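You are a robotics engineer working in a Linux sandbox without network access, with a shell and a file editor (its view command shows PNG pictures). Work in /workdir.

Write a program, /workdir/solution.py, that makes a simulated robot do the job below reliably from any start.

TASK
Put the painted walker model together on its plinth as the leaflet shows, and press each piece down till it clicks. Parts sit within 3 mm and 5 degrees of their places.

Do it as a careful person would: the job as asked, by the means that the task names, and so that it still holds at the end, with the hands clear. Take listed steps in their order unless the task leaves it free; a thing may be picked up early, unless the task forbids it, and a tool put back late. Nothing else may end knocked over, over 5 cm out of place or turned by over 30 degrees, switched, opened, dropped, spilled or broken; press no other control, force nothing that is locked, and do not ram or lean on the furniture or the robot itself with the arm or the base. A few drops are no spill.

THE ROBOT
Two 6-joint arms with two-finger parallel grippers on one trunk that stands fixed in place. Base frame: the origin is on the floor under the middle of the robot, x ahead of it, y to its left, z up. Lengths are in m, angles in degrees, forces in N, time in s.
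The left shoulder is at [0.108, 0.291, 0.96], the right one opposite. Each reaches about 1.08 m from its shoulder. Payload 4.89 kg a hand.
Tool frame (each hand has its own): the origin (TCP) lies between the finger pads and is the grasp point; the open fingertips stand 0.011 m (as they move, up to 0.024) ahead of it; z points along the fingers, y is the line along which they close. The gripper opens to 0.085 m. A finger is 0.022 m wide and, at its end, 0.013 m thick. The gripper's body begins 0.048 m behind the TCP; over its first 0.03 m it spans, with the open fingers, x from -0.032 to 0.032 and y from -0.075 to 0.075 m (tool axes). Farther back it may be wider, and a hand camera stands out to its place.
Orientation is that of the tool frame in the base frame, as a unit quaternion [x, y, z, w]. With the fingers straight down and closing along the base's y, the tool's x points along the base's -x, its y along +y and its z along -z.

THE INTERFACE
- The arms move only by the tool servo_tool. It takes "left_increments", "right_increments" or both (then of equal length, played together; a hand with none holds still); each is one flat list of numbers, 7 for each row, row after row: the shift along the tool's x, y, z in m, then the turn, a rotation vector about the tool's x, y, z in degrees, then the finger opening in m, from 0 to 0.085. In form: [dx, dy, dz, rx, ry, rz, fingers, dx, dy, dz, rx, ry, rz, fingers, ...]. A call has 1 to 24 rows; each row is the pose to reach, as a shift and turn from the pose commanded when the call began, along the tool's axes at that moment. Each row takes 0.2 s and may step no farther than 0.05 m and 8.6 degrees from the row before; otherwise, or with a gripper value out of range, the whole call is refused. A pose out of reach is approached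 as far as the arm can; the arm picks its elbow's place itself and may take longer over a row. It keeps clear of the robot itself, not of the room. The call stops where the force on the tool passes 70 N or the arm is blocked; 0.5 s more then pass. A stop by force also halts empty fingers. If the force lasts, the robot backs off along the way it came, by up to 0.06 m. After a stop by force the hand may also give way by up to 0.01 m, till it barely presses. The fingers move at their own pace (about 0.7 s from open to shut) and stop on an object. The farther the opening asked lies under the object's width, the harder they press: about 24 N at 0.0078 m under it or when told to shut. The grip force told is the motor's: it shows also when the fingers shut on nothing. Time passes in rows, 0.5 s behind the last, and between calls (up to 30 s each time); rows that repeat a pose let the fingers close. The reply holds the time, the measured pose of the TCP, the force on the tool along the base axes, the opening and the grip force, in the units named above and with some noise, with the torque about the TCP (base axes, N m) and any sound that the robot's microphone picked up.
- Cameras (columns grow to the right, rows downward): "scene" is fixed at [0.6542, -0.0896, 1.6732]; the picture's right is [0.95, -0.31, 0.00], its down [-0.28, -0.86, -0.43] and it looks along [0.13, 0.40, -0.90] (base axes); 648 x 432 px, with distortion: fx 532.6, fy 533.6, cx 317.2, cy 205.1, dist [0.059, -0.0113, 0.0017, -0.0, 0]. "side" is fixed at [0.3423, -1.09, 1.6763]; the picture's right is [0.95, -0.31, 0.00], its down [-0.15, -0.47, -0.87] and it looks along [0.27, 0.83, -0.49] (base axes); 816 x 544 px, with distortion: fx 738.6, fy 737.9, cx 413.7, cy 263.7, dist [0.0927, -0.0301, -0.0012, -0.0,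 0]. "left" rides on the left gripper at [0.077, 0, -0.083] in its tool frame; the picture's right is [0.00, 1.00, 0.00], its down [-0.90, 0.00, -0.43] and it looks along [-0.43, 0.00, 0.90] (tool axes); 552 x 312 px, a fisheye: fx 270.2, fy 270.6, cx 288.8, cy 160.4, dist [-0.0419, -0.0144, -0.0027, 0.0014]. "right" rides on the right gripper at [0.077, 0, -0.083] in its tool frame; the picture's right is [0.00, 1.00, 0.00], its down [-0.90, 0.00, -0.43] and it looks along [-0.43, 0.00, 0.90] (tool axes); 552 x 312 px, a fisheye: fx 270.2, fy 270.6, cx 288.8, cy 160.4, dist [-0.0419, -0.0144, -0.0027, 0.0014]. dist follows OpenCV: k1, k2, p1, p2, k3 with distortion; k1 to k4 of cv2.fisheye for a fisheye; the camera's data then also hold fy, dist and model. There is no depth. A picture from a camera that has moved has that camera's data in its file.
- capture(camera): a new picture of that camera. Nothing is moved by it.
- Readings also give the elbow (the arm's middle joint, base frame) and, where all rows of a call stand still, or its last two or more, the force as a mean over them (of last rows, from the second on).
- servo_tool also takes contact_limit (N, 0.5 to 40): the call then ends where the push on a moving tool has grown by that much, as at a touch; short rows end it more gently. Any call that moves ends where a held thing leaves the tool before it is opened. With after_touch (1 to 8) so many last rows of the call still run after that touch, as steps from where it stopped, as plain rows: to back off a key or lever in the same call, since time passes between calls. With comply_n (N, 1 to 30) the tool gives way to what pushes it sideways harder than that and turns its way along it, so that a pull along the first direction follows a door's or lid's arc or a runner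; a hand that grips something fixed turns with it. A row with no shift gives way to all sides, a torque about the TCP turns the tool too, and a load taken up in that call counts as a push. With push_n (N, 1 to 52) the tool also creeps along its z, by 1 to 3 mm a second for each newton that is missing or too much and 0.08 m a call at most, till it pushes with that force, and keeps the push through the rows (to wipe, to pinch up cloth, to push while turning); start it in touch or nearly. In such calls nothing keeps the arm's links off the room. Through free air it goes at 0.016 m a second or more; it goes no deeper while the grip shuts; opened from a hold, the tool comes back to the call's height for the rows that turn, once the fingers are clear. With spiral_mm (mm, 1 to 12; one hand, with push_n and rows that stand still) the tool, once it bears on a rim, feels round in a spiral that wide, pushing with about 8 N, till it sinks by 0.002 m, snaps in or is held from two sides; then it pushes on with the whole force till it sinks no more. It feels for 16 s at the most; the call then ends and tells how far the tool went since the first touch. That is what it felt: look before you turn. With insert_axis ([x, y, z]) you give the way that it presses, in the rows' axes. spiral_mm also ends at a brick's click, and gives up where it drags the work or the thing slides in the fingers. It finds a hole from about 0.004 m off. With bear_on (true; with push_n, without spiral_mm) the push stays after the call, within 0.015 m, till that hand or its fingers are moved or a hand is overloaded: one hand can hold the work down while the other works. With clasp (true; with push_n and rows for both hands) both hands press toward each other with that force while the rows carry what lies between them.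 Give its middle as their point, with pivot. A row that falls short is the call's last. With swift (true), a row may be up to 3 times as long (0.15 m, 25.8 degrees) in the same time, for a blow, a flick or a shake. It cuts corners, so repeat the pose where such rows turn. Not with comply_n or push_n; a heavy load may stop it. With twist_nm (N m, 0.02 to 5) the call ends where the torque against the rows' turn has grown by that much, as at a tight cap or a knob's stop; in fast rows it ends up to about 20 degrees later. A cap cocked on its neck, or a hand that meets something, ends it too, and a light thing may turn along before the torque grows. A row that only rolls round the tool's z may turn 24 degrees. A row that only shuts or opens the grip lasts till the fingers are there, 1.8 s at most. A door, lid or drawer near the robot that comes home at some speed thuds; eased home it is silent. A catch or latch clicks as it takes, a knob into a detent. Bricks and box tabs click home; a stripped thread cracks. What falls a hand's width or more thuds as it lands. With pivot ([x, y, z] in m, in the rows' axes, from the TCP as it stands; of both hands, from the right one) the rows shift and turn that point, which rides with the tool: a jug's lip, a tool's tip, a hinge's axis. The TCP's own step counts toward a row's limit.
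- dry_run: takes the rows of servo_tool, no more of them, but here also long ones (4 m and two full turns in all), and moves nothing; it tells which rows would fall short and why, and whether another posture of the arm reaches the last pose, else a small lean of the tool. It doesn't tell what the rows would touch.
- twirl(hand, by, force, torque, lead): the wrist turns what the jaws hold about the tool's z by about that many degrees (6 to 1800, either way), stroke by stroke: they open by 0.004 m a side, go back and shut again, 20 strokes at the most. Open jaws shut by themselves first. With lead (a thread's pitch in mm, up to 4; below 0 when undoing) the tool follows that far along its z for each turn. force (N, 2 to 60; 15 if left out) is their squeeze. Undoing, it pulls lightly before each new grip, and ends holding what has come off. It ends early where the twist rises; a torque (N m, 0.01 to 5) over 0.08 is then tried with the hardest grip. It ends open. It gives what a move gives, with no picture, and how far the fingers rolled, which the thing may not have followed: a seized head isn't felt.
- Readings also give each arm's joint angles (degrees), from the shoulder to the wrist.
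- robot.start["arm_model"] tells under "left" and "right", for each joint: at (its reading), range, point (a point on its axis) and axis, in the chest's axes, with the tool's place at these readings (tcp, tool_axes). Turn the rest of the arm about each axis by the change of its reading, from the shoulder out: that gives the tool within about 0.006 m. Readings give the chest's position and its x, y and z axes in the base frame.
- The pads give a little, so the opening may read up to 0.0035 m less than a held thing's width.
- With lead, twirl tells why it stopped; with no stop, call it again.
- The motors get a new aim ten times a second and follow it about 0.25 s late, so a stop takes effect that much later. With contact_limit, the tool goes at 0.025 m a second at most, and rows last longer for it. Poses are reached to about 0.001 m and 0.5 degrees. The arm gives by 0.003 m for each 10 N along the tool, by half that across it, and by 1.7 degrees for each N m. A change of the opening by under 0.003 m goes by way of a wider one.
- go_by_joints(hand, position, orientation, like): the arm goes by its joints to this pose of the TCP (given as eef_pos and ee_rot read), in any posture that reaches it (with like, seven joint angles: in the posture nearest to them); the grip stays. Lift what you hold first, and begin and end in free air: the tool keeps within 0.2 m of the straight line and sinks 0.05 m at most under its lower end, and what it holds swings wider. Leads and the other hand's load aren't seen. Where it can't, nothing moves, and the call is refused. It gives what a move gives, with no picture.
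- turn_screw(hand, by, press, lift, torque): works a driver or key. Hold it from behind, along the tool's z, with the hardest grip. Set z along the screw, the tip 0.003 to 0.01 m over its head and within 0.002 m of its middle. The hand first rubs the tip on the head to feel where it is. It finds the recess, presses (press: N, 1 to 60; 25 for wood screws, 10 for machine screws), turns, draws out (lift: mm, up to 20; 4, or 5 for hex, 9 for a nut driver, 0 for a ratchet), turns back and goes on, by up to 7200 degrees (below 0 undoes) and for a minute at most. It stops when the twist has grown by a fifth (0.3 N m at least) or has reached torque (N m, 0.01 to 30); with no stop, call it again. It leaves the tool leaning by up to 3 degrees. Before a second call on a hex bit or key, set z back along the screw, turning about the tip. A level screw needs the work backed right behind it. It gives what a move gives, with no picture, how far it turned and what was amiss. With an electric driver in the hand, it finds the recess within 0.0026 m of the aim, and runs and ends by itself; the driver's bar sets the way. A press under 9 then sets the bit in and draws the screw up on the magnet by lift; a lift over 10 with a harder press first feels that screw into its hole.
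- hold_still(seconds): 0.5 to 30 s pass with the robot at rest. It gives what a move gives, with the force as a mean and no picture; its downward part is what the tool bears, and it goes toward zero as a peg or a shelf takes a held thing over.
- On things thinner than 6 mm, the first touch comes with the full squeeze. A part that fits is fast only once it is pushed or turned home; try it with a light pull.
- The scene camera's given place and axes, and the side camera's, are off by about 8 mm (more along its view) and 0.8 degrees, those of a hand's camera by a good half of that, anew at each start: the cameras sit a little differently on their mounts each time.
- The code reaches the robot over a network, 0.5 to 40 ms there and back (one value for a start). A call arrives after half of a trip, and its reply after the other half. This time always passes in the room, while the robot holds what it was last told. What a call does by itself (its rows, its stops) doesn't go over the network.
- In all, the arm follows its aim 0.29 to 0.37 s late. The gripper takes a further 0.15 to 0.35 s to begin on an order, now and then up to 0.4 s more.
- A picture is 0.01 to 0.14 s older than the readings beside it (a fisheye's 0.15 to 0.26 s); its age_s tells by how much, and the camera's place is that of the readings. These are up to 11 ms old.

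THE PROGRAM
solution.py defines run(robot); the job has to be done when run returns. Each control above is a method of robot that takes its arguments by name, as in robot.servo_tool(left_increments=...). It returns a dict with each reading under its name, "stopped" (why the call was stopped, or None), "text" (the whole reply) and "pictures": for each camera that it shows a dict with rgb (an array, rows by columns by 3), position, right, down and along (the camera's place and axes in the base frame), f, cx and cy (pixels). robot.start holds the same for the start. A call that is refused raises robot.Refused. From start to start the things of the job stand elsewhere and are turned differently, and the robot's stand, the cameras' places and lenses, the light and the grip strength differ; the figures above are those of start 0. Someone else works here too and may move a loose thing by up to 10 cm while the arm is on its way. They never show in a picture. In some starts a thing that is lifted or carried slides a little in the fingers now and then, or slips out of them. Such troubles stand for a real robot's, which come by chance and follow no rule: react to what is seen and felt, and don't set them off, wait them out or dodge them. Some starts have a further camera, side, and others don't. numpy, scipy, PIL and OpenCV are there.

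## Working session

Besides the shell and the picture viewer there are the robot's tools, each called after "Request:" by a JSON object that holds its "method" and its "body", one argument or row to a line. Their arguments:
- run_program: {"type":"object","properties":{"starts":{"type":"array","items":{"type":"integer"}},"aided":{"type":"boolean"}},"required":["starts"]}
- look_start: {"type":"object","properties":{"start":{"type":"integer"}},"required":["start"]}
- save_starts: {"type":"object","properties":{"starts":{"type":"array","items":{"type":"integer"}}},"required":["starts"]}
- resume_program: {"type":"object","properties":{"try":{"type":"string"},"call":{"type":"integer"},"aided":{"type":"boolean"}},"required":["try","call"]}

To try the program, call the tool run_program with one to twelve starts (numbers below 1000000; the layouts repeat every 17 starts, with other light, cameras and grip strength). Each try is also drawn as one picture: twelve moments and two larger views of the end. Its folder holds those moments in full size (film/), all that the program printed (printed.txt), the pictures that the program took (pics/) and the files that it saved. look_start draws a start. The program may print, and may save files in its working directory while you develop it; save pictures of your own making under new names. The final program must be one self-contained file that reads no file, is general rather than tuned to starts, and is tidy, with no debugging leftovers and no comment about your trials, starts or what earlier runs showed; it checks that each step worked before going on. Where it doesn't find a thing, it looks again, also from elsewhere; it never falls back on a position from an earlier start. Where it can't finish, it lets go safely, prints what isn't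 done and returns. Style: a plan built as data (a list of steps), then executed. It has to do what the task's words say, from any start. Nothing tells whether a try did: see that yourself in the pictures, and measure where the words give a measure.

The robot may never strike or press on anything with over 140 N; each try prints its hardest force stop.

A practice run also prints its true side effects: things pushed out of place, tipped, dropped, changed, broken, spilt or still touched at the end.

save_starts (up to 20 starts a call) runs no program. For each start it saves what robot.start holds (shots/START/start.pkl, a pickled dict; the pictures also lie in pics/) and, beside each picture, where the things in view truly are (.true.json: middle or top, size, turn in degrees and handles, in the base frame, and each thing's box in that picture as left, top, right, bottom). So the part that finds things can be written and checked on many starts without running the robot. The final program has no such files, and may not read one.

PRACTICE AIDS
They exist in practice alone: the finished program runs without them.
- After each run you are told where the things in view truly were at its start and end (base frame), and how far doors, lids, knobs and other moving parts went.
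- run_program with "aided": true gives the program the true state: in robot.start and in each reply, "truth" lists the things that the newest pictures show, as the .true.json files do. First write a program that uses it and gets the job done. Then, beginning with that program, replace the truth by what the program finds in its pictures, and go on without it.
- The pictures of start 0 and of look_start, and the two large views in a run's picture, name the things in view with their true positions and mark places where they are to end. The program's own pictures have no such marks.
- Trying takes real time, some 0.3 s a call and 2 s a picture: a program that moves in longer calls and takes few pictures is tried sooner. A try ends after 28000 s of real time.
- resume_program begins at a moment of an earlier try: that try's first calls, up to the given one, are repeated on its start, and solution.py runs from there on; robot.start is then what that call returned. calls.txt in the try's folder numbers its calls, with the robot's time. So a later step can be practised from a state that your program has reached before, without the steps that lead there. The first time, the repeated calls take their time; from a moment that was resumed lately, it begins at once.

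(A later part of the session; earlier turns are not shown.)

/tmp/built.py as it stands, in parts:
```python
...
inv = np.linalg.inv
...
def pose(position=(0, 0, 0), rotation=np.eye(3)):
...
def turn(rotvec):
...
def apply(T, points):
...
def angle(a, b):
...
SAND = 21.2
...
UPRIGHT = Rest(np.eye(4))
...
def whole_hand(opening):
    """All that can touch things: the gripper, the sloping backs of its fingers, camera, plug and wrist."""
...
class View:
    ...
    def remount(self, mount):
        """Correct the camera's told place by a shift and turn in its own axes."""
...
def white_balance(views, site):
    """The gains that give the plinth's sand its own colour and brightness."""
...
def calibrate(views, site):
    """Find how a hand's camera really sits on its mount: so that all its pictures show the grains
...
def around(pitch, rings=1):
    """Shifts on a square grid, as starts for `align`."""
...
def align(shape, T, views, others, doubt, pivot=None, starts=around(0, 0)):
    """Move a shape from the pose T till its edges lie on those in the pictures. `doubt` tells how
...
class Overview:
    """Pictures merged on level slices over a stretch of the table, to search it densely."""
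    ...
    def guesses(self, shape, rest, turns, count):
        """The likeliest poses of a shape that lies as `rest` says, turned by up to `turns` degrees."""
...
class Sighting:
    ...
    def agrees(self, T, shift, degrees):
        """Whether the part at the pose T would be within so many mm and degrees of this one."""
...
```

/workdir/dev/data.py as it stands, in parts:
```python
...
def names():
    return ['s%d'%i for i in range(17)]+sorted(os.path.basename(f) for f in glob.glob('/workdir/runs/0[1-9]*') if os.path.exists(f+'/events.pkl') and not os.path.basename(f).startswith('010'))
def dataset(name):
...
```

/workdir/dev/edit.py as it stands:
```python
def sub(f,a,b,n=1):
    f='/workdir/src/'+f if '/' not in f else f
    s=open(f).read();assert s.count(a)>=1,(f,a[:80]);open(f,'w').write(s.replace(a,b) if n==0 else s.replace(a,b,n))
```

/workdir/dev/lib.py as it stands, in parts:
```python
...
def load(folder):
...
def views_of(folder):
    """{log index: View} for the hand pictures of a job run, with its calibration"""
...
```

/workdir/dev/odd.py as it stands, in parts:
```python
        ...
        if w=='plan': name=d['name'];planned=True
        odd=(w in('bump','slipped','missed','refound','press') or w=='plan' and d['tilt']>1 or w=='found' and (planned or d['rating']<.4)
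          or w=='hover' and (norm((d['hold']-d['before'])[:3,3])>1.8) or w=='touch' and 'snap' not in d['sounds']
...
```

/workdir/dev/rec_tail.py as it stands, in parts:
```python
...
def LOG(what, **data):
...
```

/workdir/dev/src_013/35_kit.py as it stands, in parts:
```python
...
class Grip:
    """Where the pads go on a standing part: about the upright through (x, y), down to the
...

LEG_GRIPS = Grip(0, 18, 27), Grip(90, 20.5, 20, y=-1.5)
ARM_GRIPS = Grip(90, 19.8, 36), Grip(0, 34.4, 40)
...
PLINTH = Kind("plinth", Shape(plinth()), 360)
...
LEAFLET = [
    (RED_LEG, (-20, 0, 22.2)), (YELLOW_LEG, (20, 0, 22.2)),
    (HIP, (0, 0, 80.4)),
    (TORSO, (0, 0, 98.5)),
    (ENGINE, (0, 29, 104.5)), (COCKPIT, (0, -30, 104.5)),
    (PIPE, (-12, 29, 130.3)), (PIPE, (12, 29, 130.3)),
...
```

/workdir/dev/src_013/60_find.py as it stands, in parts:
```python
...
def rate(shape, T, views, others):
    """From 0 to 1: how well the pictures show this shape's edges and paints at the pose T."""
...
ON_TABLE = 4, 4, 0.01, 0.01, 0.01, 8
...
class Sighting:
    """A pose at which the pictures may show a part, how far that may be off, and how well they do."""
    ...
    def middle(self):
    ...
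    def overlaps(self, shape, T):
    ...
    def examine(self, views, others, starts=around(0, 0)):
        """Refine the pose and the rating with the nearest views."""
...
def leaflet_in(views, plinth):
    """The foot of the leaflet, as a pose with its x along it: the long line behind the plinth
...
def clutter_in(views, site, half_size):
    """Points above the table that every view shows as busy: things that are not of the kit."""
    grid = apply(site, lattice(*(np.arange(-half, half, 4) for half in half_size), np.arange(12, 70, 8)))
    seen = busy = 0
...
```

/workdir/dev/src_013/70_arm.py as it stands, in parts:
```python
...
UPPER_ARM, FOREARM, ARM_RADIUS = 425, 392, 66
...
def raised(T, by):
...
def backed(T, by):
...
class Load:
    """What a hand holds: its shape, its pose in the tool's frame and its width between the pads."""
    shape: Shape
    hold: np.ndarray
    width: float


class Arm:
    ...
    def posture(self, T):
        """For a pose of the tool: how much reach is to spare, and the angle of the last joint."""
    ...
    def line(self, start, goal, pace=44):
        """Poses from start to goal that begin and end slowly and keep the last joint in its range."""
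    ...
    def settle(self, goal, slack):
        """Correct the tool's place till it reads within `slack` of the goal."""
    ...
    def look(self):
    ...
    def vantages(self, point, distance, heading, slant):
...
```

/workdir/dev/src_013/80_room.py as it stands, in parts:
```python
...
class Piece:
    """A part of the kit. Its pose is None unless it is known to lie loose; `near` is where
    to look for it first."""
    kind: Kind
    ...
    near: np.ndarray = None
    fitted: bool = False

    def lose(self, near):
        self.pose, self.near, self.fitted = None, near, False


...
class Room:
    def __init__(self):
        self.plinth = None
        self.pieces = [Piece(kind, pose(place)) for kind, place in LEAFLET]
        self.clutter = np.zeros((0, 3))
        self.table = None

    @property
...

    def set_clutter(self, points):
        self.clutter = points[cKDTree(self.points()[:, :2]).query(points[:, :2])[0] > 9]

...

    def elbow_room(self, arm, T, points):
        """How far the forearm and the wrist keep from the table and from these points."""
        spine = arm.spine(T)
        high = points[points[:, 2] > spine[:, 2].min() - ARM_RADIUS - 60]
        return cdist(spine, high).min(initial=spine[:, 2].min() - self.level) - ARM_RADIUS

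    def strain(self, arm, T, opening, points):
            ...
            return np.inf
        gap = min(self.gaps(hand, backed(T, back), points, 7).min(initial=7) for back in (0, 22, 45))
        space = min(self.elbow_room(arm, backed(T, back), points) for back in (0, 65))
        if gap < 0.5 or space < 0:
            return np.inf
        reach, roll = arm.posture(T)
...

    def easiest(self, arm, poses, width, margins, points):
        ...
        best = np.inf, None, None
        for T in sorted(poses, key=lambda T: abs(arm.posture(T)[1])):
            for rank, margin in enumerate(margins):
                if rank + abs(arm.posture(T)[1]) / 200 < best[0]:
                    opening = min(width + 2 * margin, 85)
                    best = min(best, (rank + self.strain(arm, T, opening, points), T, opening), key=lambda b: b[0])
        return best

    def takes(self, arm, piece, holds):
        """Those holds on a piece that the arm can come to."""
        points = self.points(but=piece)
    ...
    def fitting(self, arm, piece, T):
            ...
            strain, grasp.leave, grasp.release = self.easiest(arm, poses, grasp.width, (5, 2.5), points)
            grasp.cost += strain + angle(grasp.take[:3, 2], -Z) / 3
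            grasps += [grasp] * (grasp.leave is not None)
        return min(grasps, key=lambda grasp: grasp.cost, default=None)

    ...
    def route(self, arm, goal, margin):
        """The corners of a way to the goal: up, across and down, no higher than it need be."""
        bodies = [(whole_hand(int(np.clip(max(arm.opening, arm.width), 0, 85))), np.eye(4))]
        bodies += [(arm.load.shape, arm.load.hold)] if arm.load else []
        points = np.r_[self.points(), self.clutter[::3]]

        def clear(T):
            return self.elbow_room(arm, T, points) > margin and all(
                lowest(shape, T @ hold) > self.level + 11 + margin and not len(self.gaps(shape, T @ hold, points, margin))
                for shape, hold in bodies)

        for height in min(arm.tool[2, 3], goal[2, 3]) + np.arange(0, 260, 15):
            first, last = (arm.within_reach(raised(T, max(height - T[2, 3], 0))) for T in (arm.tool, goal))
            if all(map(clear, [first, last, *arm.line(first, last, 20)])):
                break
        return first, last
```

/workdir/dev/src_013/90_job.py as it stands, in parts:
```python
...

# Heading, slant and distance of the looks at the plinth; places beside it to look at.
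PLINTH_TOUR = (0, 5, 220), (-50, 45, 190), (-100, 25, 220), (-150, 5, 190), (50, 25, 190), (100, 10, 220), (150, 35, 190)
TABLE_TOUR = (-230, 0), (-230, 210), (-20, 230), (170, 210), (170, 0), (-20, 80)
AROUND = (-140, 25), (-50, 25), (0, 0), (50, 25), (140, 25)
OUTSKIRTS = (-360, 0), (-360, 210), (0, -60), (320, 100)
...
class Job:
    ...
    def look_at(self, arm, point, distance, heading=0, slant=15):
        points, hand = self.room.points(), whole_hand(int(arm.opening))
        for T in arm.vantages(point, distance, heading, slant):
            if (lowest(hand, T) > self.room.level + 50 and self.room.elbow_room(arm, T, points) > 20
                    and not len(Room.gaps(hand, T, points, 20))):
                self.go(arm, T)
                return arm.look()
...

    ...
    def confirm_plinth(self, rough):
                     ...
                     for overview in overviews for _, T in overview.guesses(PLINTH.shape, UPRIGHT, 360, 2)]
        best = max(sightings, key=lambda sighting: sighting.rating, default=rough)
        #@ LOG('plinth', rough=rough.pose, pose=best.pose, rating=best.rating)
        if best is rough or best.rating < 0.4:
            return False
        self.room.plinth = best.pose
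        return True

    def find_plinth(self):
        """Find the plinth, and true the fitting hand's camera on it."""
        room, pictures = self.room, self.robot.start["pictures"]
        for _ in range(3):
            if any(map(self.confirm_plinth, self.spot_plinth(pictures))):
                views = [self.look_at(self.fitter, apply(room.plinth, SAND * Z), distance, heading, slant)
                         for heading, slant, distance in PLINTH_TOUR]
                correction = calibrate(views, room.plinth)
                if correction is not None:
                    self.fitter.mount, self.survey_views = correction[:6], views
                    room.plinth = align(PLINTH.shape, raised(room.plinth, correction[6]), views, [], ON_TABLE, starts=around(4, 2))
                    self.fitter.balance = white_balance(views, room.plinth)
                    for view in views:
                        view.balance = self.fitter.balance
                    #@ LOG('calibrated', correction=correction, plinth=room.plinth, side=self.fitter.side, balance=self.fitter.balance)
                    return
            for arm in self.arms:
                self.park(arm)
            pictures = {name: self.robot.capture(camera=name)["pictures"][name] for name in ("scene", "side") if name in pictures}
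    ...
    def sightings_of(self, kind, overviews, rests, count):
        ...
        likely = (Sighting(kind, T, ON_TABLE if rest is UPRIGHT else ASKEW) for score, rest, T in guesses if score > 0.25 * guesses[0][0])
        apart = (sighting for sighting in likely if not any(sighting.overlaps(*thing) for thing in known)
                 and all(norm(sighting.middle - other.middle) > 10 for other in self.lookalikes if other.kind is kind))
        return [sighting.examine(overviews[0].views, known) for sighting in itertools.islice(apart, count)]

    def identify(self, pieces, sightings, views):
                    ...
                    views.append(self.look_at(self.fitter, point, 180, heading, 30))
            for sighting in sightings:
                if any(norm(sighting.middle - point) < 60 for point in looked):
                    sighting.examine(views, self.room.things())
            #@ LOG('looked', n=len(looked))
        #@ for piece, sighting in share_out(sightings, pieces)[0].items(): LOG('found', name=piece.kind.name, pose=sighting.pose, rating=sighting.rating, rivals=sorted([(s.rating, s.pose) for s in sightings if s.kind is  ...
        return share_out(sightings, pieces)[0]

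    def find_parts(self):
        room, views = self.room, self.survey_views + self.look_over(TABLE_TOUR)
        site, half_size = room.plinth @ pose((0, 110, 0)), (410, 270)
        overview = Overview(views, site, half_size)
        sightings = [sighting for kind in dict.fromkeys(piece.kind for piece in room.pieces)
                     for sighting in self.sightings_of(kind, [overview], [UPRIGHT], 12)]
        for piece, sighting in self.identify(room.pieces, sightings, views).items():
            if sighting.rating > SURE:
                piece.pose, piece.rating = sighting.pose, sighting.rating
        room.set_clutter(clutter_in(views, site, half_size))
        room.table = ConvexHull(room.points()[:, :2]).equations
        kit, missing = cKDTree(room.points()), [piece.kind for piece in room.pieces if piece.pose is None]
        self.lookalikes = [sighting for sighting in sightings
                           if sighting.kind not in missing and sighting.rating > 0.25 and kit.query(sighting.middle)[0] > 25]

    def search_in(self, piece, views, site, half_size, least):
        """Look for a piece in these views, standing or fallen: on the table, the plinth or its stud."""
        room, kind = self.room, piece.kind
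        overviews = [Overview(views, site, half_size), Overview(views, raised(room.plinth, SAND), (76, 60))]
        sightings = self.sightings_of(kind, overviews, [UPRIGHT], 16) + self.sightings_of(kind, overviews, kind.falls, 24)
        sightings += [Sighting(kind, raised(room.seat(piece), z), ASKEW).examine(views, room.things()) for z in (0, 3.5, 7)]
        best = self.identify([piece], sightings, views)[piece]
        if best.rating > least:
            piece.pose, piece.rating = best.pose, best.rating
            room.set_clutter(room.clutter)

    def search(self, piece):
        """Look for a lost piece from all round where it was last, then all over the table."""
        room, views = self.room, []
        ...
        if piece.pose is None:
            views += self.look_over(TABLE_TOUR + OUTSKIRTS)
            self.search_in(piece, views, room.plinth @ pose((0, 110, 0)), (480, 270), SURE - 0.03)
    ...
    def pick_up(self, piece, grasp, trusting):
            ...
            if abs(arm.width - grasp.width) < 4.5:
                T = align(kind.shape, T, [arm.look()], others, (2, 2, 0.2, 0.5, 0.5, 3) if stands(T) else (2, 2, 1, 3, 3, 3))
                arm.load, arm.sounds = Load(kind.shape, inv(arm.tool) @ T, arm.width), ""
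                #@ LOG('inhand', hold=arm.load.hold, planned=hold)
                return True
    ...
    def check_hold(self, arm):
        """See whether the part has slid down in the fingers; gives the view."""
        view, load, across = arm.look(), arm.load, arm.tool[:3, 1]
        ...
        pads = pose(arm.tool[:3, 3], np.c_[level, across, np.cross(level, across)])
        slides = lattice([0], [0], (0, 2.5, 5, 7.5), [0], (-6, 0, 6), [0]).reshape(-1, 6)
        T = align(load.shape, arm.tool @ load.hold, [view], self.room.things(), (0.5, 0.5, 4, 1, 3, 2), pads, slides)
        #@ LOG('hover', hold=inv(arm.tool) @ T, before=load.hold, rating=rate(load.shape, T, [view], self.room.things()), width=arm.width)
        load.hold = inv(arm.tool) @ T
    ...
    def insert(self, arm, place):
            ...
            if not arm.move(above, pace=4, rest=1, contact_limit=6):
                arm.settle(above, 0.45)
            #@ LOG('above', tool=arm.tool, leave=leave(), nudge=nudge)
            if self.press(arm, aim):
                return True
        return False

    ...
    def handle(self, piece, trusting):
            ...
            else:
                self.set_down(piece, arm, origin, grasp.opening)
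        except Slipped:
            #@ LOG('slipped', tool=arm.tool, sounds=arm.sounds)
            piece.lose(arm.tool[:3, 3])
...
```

```bash
cd /workdir/dev; python3 - <<'EOF'
from edit import sub
sub('35_kit.py','Grip(90, 20.5, 20, y=-1.5)','Grip(90, 20, 20, y=-3)')
sub('60_find.py','np.arange(12, 70, 8)))','np.arange(12, 105, 10)))')
sub('70_arm.py','''    """What a hand holds: its shape, its pose in the tool's frame and its width between the pads."""
    shape: Shape
    hold: np.ndarray
    width: float
''','''    """What a hand holds: its shape, its width between the pads, and its pose in the tool's
    frame, as it was taken and as it is now."""
    shape: Shape
    width: float
    taken: np.ndarray
    hold: np.ndarray
''')
# room
sub('80_room.py','''    to look for it first."""''','''    to look for it first; `bad_widths` tell the grips with which it would not go on."""''')
sub('80_room.py','''    fitted: bool = False

''','''    fitted: bool = False
    bad_widths: tuple = ()

''')
sub('80_room.py','''        self.plinth = None
        self.pieces = [Piece(kind, pose(place)) for kind, place in LEAFLET]
        self.clutter = np.zeros((0, 3))
        self.table = None
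''','''        self.pieces = [Piece(kind, pose(place)) for kind, place in LEAFLET]
        self.plinth = self.leaflet = self.table = None
        self.clutter = np.zeros((0, 3))
''')
sub('80_room.py','''    def elbow_room(self, arm, T, points):
        """How far the forearm and the wrist keep from the table and from these points."""
        spine = arm.spine(T)
        high = points[points[:, 2] > spine[:, 2].min() - ARM_RADIUS - 60]
        return cdist(spine, high).min(initial=spine[:, 2].min() - self.level) - ARM_RADIUS
''','''    def off_leaflet(self, points):
        """How far these points keep from the leaflet, which leans back from its foot."""
        if self.leaflet is None:
            return np.inf
        _, y, z = apply(inv(self.leaflet), points).T
        return np.maximum(0.52 * z - 0.85 * y, z - 260).min()

    def elbow_room(self, arm, T, points):
        """How far the forearm and the wrist keep from the table, the leaflet and these points."""
        spine = arm.spine(T)
        high = points[points[:, 2] > spine[:, 2].min() - ARM_RADIUS - 60]
        return cdist(spine, high).min(initial=min(spine[:, 2].min() - self.level, self.off_leaflet(spine))) - ARM_RADIUS

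    def is_clear(self, arm, T, points, margin, height):
        """Whether the arm, the hand and its load keep a margin from all, and a height over the table."""
        bodies = [(whole_hand(int(np.clip(max(arm.opening, arm.width), 0, 85))), T)]
        bodies += [(arm.load.shape, T @ arm.load.hold)] if arm.load else []
        corners = np.concatenate([apply(U, shape.corners) for shape, U in bodies])
        return (corners[:, 2].min() > self.level + height
                and min(self.off_leaflet(corners), self.elbow_room(arm, T, points)) > margin
                and not any(len(self.gaps(shape, U, points, margin)) for shape, U in bodies))
''')
sub('80_room.py','''        gap = min(self.gaps(hand, backed(T, back), points, 7).min(initial=7) for back in (0, 22, 45))
        space = min(self.elbow_room(arm, backed(T, back), points) for back in (0, 65))
''','''        gap = min(self.gaps(hand, backed(T, back), points, 7).min(initial=7) for back in (0, 22, 45))
        space = min(min(self.elbow_room(arm, U, points), self.off_leaflet(apply(U, hand.corners)) - 4)
                    for U in (T, backed(T, 65)))
''')
sub('80_room.py','''        for T in sorted(poses, key=lambda T: abs(arm.posture(T)[1])):
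            for rank, margin in enumerate(margins):
                if rank + abs(arm.posture(T)[1]) / 200 < best[0]:
                    opening = min(width + 2 * margin, 85)
                    best = min(best, (rank + self.strain(arm, T, opening, points), T, opening), key=lambda b: b[0])
        return best
''','''        for T in sorted(poses, key=lambda T: abs(arm.posture(T)[1])):
            shut = self.strain(arm, T, width, points) if abs(arm.posture(T)[1]) / 200 < best[0] else np.inf
            for rank, margin in enumerate(margins):
                if rank + shut < best[0]:
                    opening = min(width + 2 * margin, 85)
                    strain = rank + max(shut, self.strain(arm, T, opening, points))
                    best = min(best, (strain, T, opening), key=lambda option: option[0])
        return best
''')
sub('80_room.py','''            grasp.cost += strain + angle(grasp.take[:3, 2], -Z) / 3
''','''            grasp.cost += strain + angle(grasp.take[:3, 2], -Z) / 3 + 5 * piece.bad_widths.count(grasp.width)
''')
sub('80_room.py','''        bodies = [(whole_hand(int(np.clip(max(arm.opening, arm.width), 0, 85))), np.eye(4))]
        bodies += [(arm.load.shape, arm.load.hold)] if arm.load else []
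        points = np.r_[self.points(), self.clutter[::3]]

        def clear(T):
            return self.elbow_room(arm, T, points) > margin and all(
                lowest(shape, T @ hold) > self.level + 11 + margin and not len(self.gaps(shape, T @ hold, points, margin))
                for shape, hold in bodies)

''','''        points = self.obstacles()
''')
sub('80_room.py','''            if all(map(clear, [first, last, *arm.line(first, last, 20)])):
''','''            if all(self.is_clear(arm, T, points, margin, margin + 11) for T in (first, last, *arm.line(first, last, 20))):
''')
sub('80_room.py','''    def set_clutter(self, points):
''','''    def obstacles(self):
        return np.r_[self.points(), self.clutter[::3]]

    def set_clutter(self, points):
''')
# job
sub('90_job.py','''# Heading, slant and distance of the looks at the plinth; places beside it to look at.
''','''# Heading, slant and distance of the looks at the plinth; places beside it to look at.
''')
sub('90_job.py','''TABLE_TOUR = (-230, 0), (-230, 210), (-20, 230), (170, 210), (170, 0), (-20, 80)
''','''BESIDE = (-20, 80), (170, 0)
BEYOND = (170, 210), (-20, 230), (-230, 210), (-230, 0)
''')
sub('90_job.py','''        points, hand = self.room.points(), whole_hand(int(arm.opening))
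        for T in arm.vantages(point, distance, heading, slant):
            if (lowest(hand, T) > self.room.level + 50 and self.room.elbow_room(arm, T, points) > 20
                    and not len(Room.gaps(hand, T, points, 20))):
''','''        points = self.room.obstacles()
        for T in arm.vantages(point, distance, heading, slant):
            if self.room.is_clear(arm, T, points, 20, 50):
''')
sub('90_job.py','''        best = max(sightings, key=lambda sighting: sighting.rating, default=rough)
        #@ LOG('plinth', rough=rough.pose, pose=best.pose, rating=best.rating)
        if best is rough or best.rating < 0.4:
            return False
        self.room.plinth = best.pose
        return True

    def find_plinth(self):
        """Find the plinth, and true the fitting hand's camera on it."""
        room, pictures = self.room, self.robot.start["pictures"]
        for _ in range(3):
            if any(map(self.confirm_plinth, self.spot_plinth(pictures))):
                views = [self.look_at(self.fitter, apply(room.plinth, SAND * Z), distance, heading, slant)
                         for heading, slant, distance in PLINTH_TOUR]
                correction = calibrate(views, room.plinth)
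                if correction is not None:
                    self.fitter.mount, self.survey_views = correction[:6], views
                    room.plinth = align(PLINTH.shape, raised(room.plinth, correction[6]), views, [], ON_TABLE, starts=around(4, 2))
                    self.fitter.balance = white_balance(views, room.plinth)
                    for view in views:
                        view.balance = self.fitter.balance
                    #@ LOG('calibrated', correction=correction, plinth=room.plinth, side=self.fitter.side, balance=self.fitter.balance)
                    return
            for arm in self.arms:
''','''        for sighting in sightings:
            view.balance = white_balance([view], sighting.pose)
            sighting.examine([view], [], around(3))
        best = max(sightings, key=lambda sighting: sighting.rating, default=Sighting(PLINTH, rough.pose))
        #@ LOG('plinth', rough=rough.pose, pose=best.pose, rating=best.rating)
        self.room.plinth = best.pose
        return best.rating > 0.4

    def tour_plinth(self):
        """Look at the plinth from all round, and true the fitting hand's camera on it. Tells
        whether all the pictures show it in one place."""
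        room, arm = self.room, self.fitter
        views = [self.look_at(arm, apply(room.plinth, SAND * Z), distance, heading, slant)
                 for heading, slant, distance in PLINTH_TOUR] + self.look_over(BESIDE)
        correction = calibrate(views, room.plinth)
        if correction is None:
            return False
        plinth = align(PLINTH.shape, raised(room.plinth, correction[6]), views, [], ON_TABLE, starts=around(4, 2))
        balance = white_balance(views, plinth)
        for view in views:
            view.balance = balance
        #@ LOG('tour', ratings=np.round([rate(PLINTH.shape, plinth, [view], []) for view in views], 2))
        if min(rate(PLINTH.shape, plinth, [view], []) for view in views) < 0.4:
            return False
        room.plinth, arm.mount, arm.balance, self.survey_views = plinth, correction[:6], balance, views
        #@ LOG('calibrated', correction=correction, plinth=room.plinth, side=arm.side, balance=balance)
        return True

    def find_plinth(self):
        pictures = self.robot.start["pictures"]
        for _ in range(4):
            if any(map(self.confirm_plinth, self.spot_plinth(pictures))) and self.tour_plinth():
                return
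            for arm in self.arms:
''')
sub('90_job.py','''        apart = (sighting for sighting in likely if not any(sighting.overlaps(*thing) for thing in known)
''','''        apart = (sighting for sighting in likely if self.room.off_leaflet(sighting.middle[None]) > 0
                 and not any(sighting.overlaps(*thing) for thing in known)
''')
sub('90_job.py','''self.survey_views + self.look_over(TABLE_TOUR)
        site, half_size = room.plinth @ pose((0, 110, 0)), (410, 270)
''','''self.survey_views + self.look_over(BEYOND)
        site, half_size = room.plinth @ pose((0, 110, 0)), (410, 270)
        room.leaflet = leaflet_in(views, room.plinth)
        room.set_clutter(clutter_in(views, site, half_size))
        #@ LOG('leaflet', foot=inv(room.plinth) @ room.leaflet, clutter=len(room.clutter))
''')
sub('90_job.py','''        room.set_clutter(clutter_in(views, site, half_size))
        room.table''','''        room.set_clutter(room.clutter)
        room.table''')
sub('90_job.py','self.look_over(TABLE_TOUR + OUTSKIRTS)','self.look_over(BESIDE + BEYOND + OUTSKIRTS)')
sub('90_job.py','''                T = align(kind.shape, T, [arm.look()], others, (2, 2, 0.2, 0.5, 0.5, 3) if stands(T) else (2, 2, 1, 3, 3, 3))
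                arm.load, arm.sounds = Load(kind.shape, inv(arm.tool) @ T, arm.width), ""
''','''                doubt = (2, 2, 0.2, 0.5, 0.5, 3) if stands(T) else (2, 2, 1, 3, 3, 3)
                taken = inv(arm.tool) @ align(kind.shape, T, [arm.look()], others, doubt, starts=around(2))
                arm.load, arm.sounds = Load(kind.shape, arm.width, taken, taken), ""
''')
sub('90_job.py','''(0, 2.5, 5, 7.5), [0], (-6, 0, 6), [0]).reshape(-1, 6)
        T = align(load.shape, arm.tool @ load.hold, [view], self.room.things(), (0.5, 0.5, 4, 1, 3, 2), pads, slides)
''','''(-3, 0, 3, 6), [0], (-5, 0, 5), [0]).reshape(-1, 6)
        T = align(load.shape, arm.tool @ load.taken, [view], self.room.things(), (0.4, 0.4, 4, 0.7, 2, 1.5), pads, slides)
''')
sub('90_job.py','"""See whether the part has slid down in the fingers; gives the view."""','"""See whether the part has slid in the fingers; gives the view."""')
sub('90_job.py','''                arm.settle(above, 0.45)
''','''                arm.settle(above, 0.45)
            elif arm.tool[2, 3] > above[2, 3] + 4:
                #@ LOG('blocked', tool=arm.tool, leave=leave())
                break
''')
sub('90_job.py','''            else:
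                self.set_down(piece, arm, origin, grasp.opening)
''','''            else:
                piece.bad_widths += grasp.width,
                self.set_down(piece, arm, origin, grasp.opening)
''')
sub('/workdir/dev/t_plan.py',"    room.set_clutter(","    room.leaflet=leaflet_in(V,P)\n    room.set_clutter(")
sub('/workdir/dev/odd.py',"'refound','press')","'refound','press','blocked') or w=='tour' and min(d['ratings'])<.6 or w=='plinth' and d['rating']<.6")
EOF
cat t_surv.py; time AT=0 OMP_NUM_THREADS=1 OPENBLAS_NUM_THREADS=1 timeout 570 python3 t_plan.py
```

```text
"""find_parts offline (no closer looks) on all data sets"""
from data import *
from multiprocessing import Pool
class Fake: pass
def f(name):
    V,P,F=dataset(name);t0=time.time()
    job=Job.__new__(Job);job.room=room=Room();room.plinth=P;job.lookalikes=[]
    ov=Overview(V,P@pose((0,110,0)),(410,270))
    S=[s for k in dict.fromkeys(p.kind for p in room.pieces) for s in job.sightings_of(k,[ov],[UPRIGHT],12)]
    ch,dbt=share_out(S,room.pieces);out=[]
    for p in room.pieces:
        s=ch.get(p)
        if s is None or not any(k is p.kind and s.agrees(T,3,6) for k,T in F): out.append('WRONG %s %.2f'%(p.kind.name,s.rating if s else 0))
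        elif s.rating<.42: out.append('%s %.2f'%(p.kind.name,s.rating))
    oth=[(k.shape,T) for k,T in F]
    fs=max((s for s in S if not any(s.overlaps(*o) for o in oth)),key=lambda s:s.rating)
    fd=max((s.rating for s in S if s.kind is DISH and not any(s.overlaps(*o) for o in oth)),default=0)
    return '%-12s n%d %.0fs doubtful %d; best false %s %.2f, dish %.2f; %s'%(name,len(S),time.time()-t0,len(dbt),fs.kind.name,fs.rating,fd,', '.join(out))
if __name__=='__main__':
    for l in Pool(2).imap(f,sys.argv[1:] or names()): print(l,flush=True)
0 yele:6w20 hibl:6 drar:6 9s
1 yele:8Lw20 drar:6 clar[l24 c3 e47]:5 redo:7L yedo:8 sipo:11L 14s
2 yele:9w20 enen:6 sipo:9 9s
3 rele:9Lw20 yele:14Lw20 enen:13L sipo:10 9s
4 *rele[l24 c5 e166] *yele[l24 c4 e177] *expi[l35 c6 e48] yele:9w20 clar:12L sipo:10 18s
5 *enen[l24 c4 e148] coco[l12 c1 e138]:3 drar:7 redo:7L sipo:8 14s
6 yele[l12 c7 e193]:3w20 enen:7 clar:7 yedo:7 sipo:9 11s
7 *yele[r50 c21 e28] *toto[l24 c2 e156] *clarNone enen:7 expi:11L clar[l24 c5 e11]:6 yedo:7L sipo:10 15s
8 toto:7L clar[l24 c5 e63]:5 14s
9 *expi[l24 c5 e153] toto:6L enen[l12 c5 e50]:1 expi:7 16s
10 yele:8w20 expi:6L expi:8L clar[l12 c5 e54]:5 redo:7L 10s
11 drar:7 sipo:9 9s
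12 *yele[l56 c12 e34] *drar[l24 c3 e177] *sipo[l24 c11 e143] enen:7 clar:6 yedo:6 15s
13 *rele[r24 c5 e171] *coco[r35 c8 e60] hibl:7L coco:13 13s
14 coco[l0 c1 e204]:3 clar:9 yedo:10L sipo:8 13s
15 toto:10Lw45 coco:7 redo:6 sipo:10 9s
16 yele:6w20 drar:6 yedo:8 sipo[l35 c6 e54]:8L 15s
real	2m13.140s
user	4m1.555s
sys	0m1.727s
```

```bash
cd /workdir/dev; grep -n "def confirm_plinth" -A 52 ../src/90_job.py | cut -c1-170; cat > t_conf2.py <<'EOF'
from data import *
def f(name):
    log,E,get=views_of('/workdir/runs/'+name)
    i0,d0=[(i,d) for w,i,d in E if w=='plinth'][-1];P=[d for w,i,d in E if w=='calibrated'][0]['plinth']
    caps=[i for i,(n,kw,o) in enumerate(log) if n=='capture' and i>i0][:13];out=name
    for i,rough in((i0,d0['rough']),(caps[8],P@pose((-230,210,0))),(caps[10],P@pose((200,210,0)))):
        view=get(i);view.remount(np.zeros(6));view.balance=1;t0=time.time()
        overviews=(Overview([view],raised(rough,level),(160,160),3) for level in(-15,0,15))
        S=[Sighting(PLINTH,T,(6,6,10,.01,.01,5)).examine([view],[]) for o in overviews for _,T in o.guesses(PLINTH.shape,UPRIGHT,360,2)]
        for s in S: view.balance=white_balance([view],s.pose);s.examine([view],[],around(3))
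        good=[s for s in S if s.agrees(P,25,10)];b=max(good,key=lambda s:s.rating,default=None)
        out+=' | true %s false %.2f'%('%.2f %s'%(b.rating,(b.pose-P)[:3,3].round(0)) if b else '-',max([s.rating for s in S if s not in good]+[0]))
    return out+' %.0fs'%(time.time()-t0)
from multiprocessing import Pool
for l in Pool(2).imap(f,[n for n in names() if n[:3] in('012','013')]): print(l)
EOF
OMP_NUM_THREADS=1 OPENBLAS_NUM_THREADS=1 timeout 500 python3 t_conf2.py
```

```text
94:    def confirm_plinth(self, rough):
95-        """Look at the plinth from close by, with the arm that reaches it best."""
96-        self.room.plinth = rough.pose
97-        self.arms.sort(key=lambda arm: -arm.posture(arm.facing(rough.middle))[0])
98-        view = self.look_at(self.fitter, rough.middle, 230, 0, 5)
99-        overviews = (Overview([view], raised(rough.pose, level), (160, 160), 3) for level in (-15, 0, 15))
100-        sightings = [Sighting(PLINTH, T, (6, 6, 10, 0.01, 0.01, 5)).examine([view], [])
101-                     for overview in overviews for _, T in overview.guesses(PLINTH.shape, UPRIGHT, 360, 2)]
102-        for sighting in sightings:
103-            view.balance = white_balance([view], sighting.pose)
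104-            sighting.examine([view], [], around(3))
105-        best = max(sightings, key=lambda sighting: sighting.rating, default=Sighting(PLINTH, rough.pose))
106-        #@ LOG('plinth', rough=rough.pose, pose=best.pose, rating=best.rating)
107-        self.room.plinth = best.pose
108-        return best.rating > 0.4
109-
110-    def tour_plinth(self):
111-        """Look at the plinth from all round, and true the fitting hand's camera on it. Tells
112-        whether all the pictures show it in one place."""
113-        room, arm = self.room, self.fitter
114-        views = [self.look_at(arm, apply(room.plinth, SAND * Z), distance, heading, slant)
115-                 for heading, slant, distance in PLINTH_TOUR] + self.look_over(BESIDE)
116-        correction = calibrate(views, room.plinth)
117-        if correction is None:
118-            return False
119-        plinth = align(PLINTH.shape, raised(room.plinth, correction[6]), views, [], ON_TABLE, starts=around(4, 2))
120-        balance = white_balance(views, plinth)
121-        for view in views:
122-            view.balance = balance
123-        #@ LOG('tour', ratings=np.round([rate(PLINTH.shape, plinth, [view], []) for view in views], 2))
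124-        if min(rate(PLINTH.shape, plinth, [view], []) for view in views) < 0.4:
125-            return False
126-        room.plinth, arm.mount, arm.balance, self.survey_views = plinth, correction[:6], balance, views
127-        #@ LOG('calibrated', correction=correction, plinth=room.plinth, side=arm.side, balance=balance)
128-        return True
129-
130-    def find_plinth(self):
131-        pictures = self.robot.start["pictures"]
132-        for _ in range(4):
133-            if any(map(self.confirm_plinth, self.spot_plinth(pictures))) and self.tour_plinth():
134-                return
135-            for arm in self.arms:
136-                self.park(arm)
137-            pictures = {name: self.robot.capture(camera=name)["pictures"][name] for name in ("scene", "side") if name in pictures}
138-        raise Stuck("the plinth was not found")
139-
140-    def track_model(self, views, others):
141-        """Follow small shifts of the model. Tells whether the views show it there."""
142-        room = self.room
143-        poses = [align(room.model, room.plinth, views, others, (2, 2, 0.01, 0.01, 0.01, 1), starts=starts)
144-                 for starts in (around(0, 0), around(3))]
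145-        rating, plinth = max(((rate(room.model, T, views, others), T) for T in poses), key=lambda fit: fit[0])
146-        #@ LOG('model', was=room.plinth, plinth=plinth, rating=rating)
012_start21 | true 0.83 [-3.  2.  8.] false 0.52 | true - false 0.23 | true - false 0.21 4s
012_start22 | true 0.83 [-4. -2. 11.] false 0.52 | true - false 0.23 | true - false 0.19 4s
012_start24 | true 0.85 [2. 1. 9.] false 0.53 | true - false 0.19 | true - false 0.18 4s
012_start25 | true 0.83 [-3.  1.  4.] false 0.53 | true - false 0.24 | true - false 0.18 5s
012_start26 | true 0.80 [-2. -2.  1.] false 0.47 | true - false 0.29 | true - false 0.18 4s
012_start27 | true 0.77 [-0.  3.  7.] false 0.42 | true - false 0.24 | true - false 0.21 4s
012_start29 | true 0.71 [ 0. -4.  2.] false 0.53 | true - false 0.22 | true - false 0.19 4s
012_start30 | true 0.82 [1. 4. 2.] false 0.53 | true - false 0.21 | true - false 0.23 4s
013_start29 | true 0.86 [-0. -3. -5.] false 0.54 | true - false 0.22 | true - false 0.17 4s
013_start34 | true 0.75 [ 0.  2. -2.] false 0.47 | true - false 0.22 | true - false 0.22 4s
013_start35 | true 0.82 [ 3. -5.  1.] false 0.52 | true - false 0.23 | true - false 0.17 4s
013_start36 | true 0.79 [-1.  2. -0.] false 0.49 | true - false 0.23 | true - false 0.21 5s
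013_start37 | true 0.78 [-2. -6. -7.] false 0.48 | true - false 0.18 | true - false 0.23 4s
013_start40 | true 0.81 [-7. -5. -5.] false 0.52 | true - false 0.23 | true - false 0.23 4s
013_start45 | true 0.80 [-0.  1. -2.] false 0.52 | true - false 0.29 | true - false 0.19 4s
013_start48 | true 0.80 [-3. -1.  5.] false 0.52 | true - false 0.25 | true - false 0.21 5s
013_start49 | true 0.61 [-0. -0. -0.] false 0.39 | true - false 0.24 | true - false 0.25 5s
013_start50 | true 0.79 [ 3. -2. -0.] false 0.46 | true - false 0.24 | true - false 0.19 4s
```

```bash
cd /workdir/dev; python3 - <<'EOF'
from edit import sub
sub('90_job.py','''        plinth = align(PLINTH.shape, raised(room.plinth, correction[6]), views, [], ON_TABLE, starts=around(4, 2))
        balance = white_balance(views, plinth)
        for view in views:
            view.balance = balance
''','''        site = raised(room.plinth, correction[6])
        balance = white_balance(views, site)
        for view in views:
            view.balance = balance
        poses = [align(PLINTH.shape, site @ turn(yaw * Z), views, [], ON_TABLE, starts=around(4, 2)) for yaw in (0, 180)]
        plinth = max(poses, key=lambda T: rate(PLINTH.shape, T, views, []))
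''')
sub('/workdir/dev/t_surv.py',"job.lookalikes=[]","job.lookalikes=[];room.leaflet=leaflet_in(V,P)")
sub('/workdir/dev/data.py',"and not os.path.basename(f).startswith('010'))","and os.path.basename(f)[:3] not in('010','014') and '013_start40' not in f)")
EOF
python3 build.py; OMP_NUM_THREADS=1 OPENBLAS_NUM_THREADS=1 timeout 560 python3 t_surv.py s0 s3 s4 s6 s7 s10 s12 s14 s16 013_start37 013_start35 013_start49 012_start27 012_start29 012_start30 013_start45
```

```text
1745 lines
s0           n119 37s doubtful 6; best false red dome 0.52, dish 0.31; 
s3           n111 36s doubtful 7; best false red dome 0.53, dish 0.23; yellow leg 0.39, radar dish 0.40
s4           n123 39s doubtful 2; best false red dome 0.56, dish 0.35; 
s6           n111 35s doubtful 6; best false red dome 0.54, dish 0.31; radar dish 0.41
s7           n128 34s doubtful 6; best false red dome 0.53, dish 0.25; yellow leg 0.39
s10          n120 31s doubtful 4; best false red dome 0.53, dish 0.33; 
s12          n123 33s doubtful 6; best false red dome 0.49, dish 0.31; 
s14          n118 36s doubtful 4; best false red dome 0.53, dish 0.29; 
s16          n109 34s doubtful 2; best false red dome 0.48, dish 0.31; 
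013_start37  n120 33s doubtful 9; best false red dome 0.55, dish 0.22; yellow leg 0.41, signal pod 0.41, radar dish 0.35
013_start35  n124 31s doubtful 6; best false red dome 0.50, dish 0.37; radar dish 0.38
013_start49  n128 32s doubtful 6; best false red dome 0.48, dish 0.29; WRONG cockpit 0.44
012_start27  n124 35s doubtful 8; best false red dome 0.54, dish 0.32; 
012_start29  n121 38s doubtful 6; best false red dome 0.48, dish 0.36; 
012_start30  n120 31s doubtful 6; best false red dome 0.56, dish 0.25; 
013_start45  n115 29s doubtful 7; best false red dome 0.54, dish 0.27; red leg 0.36
```

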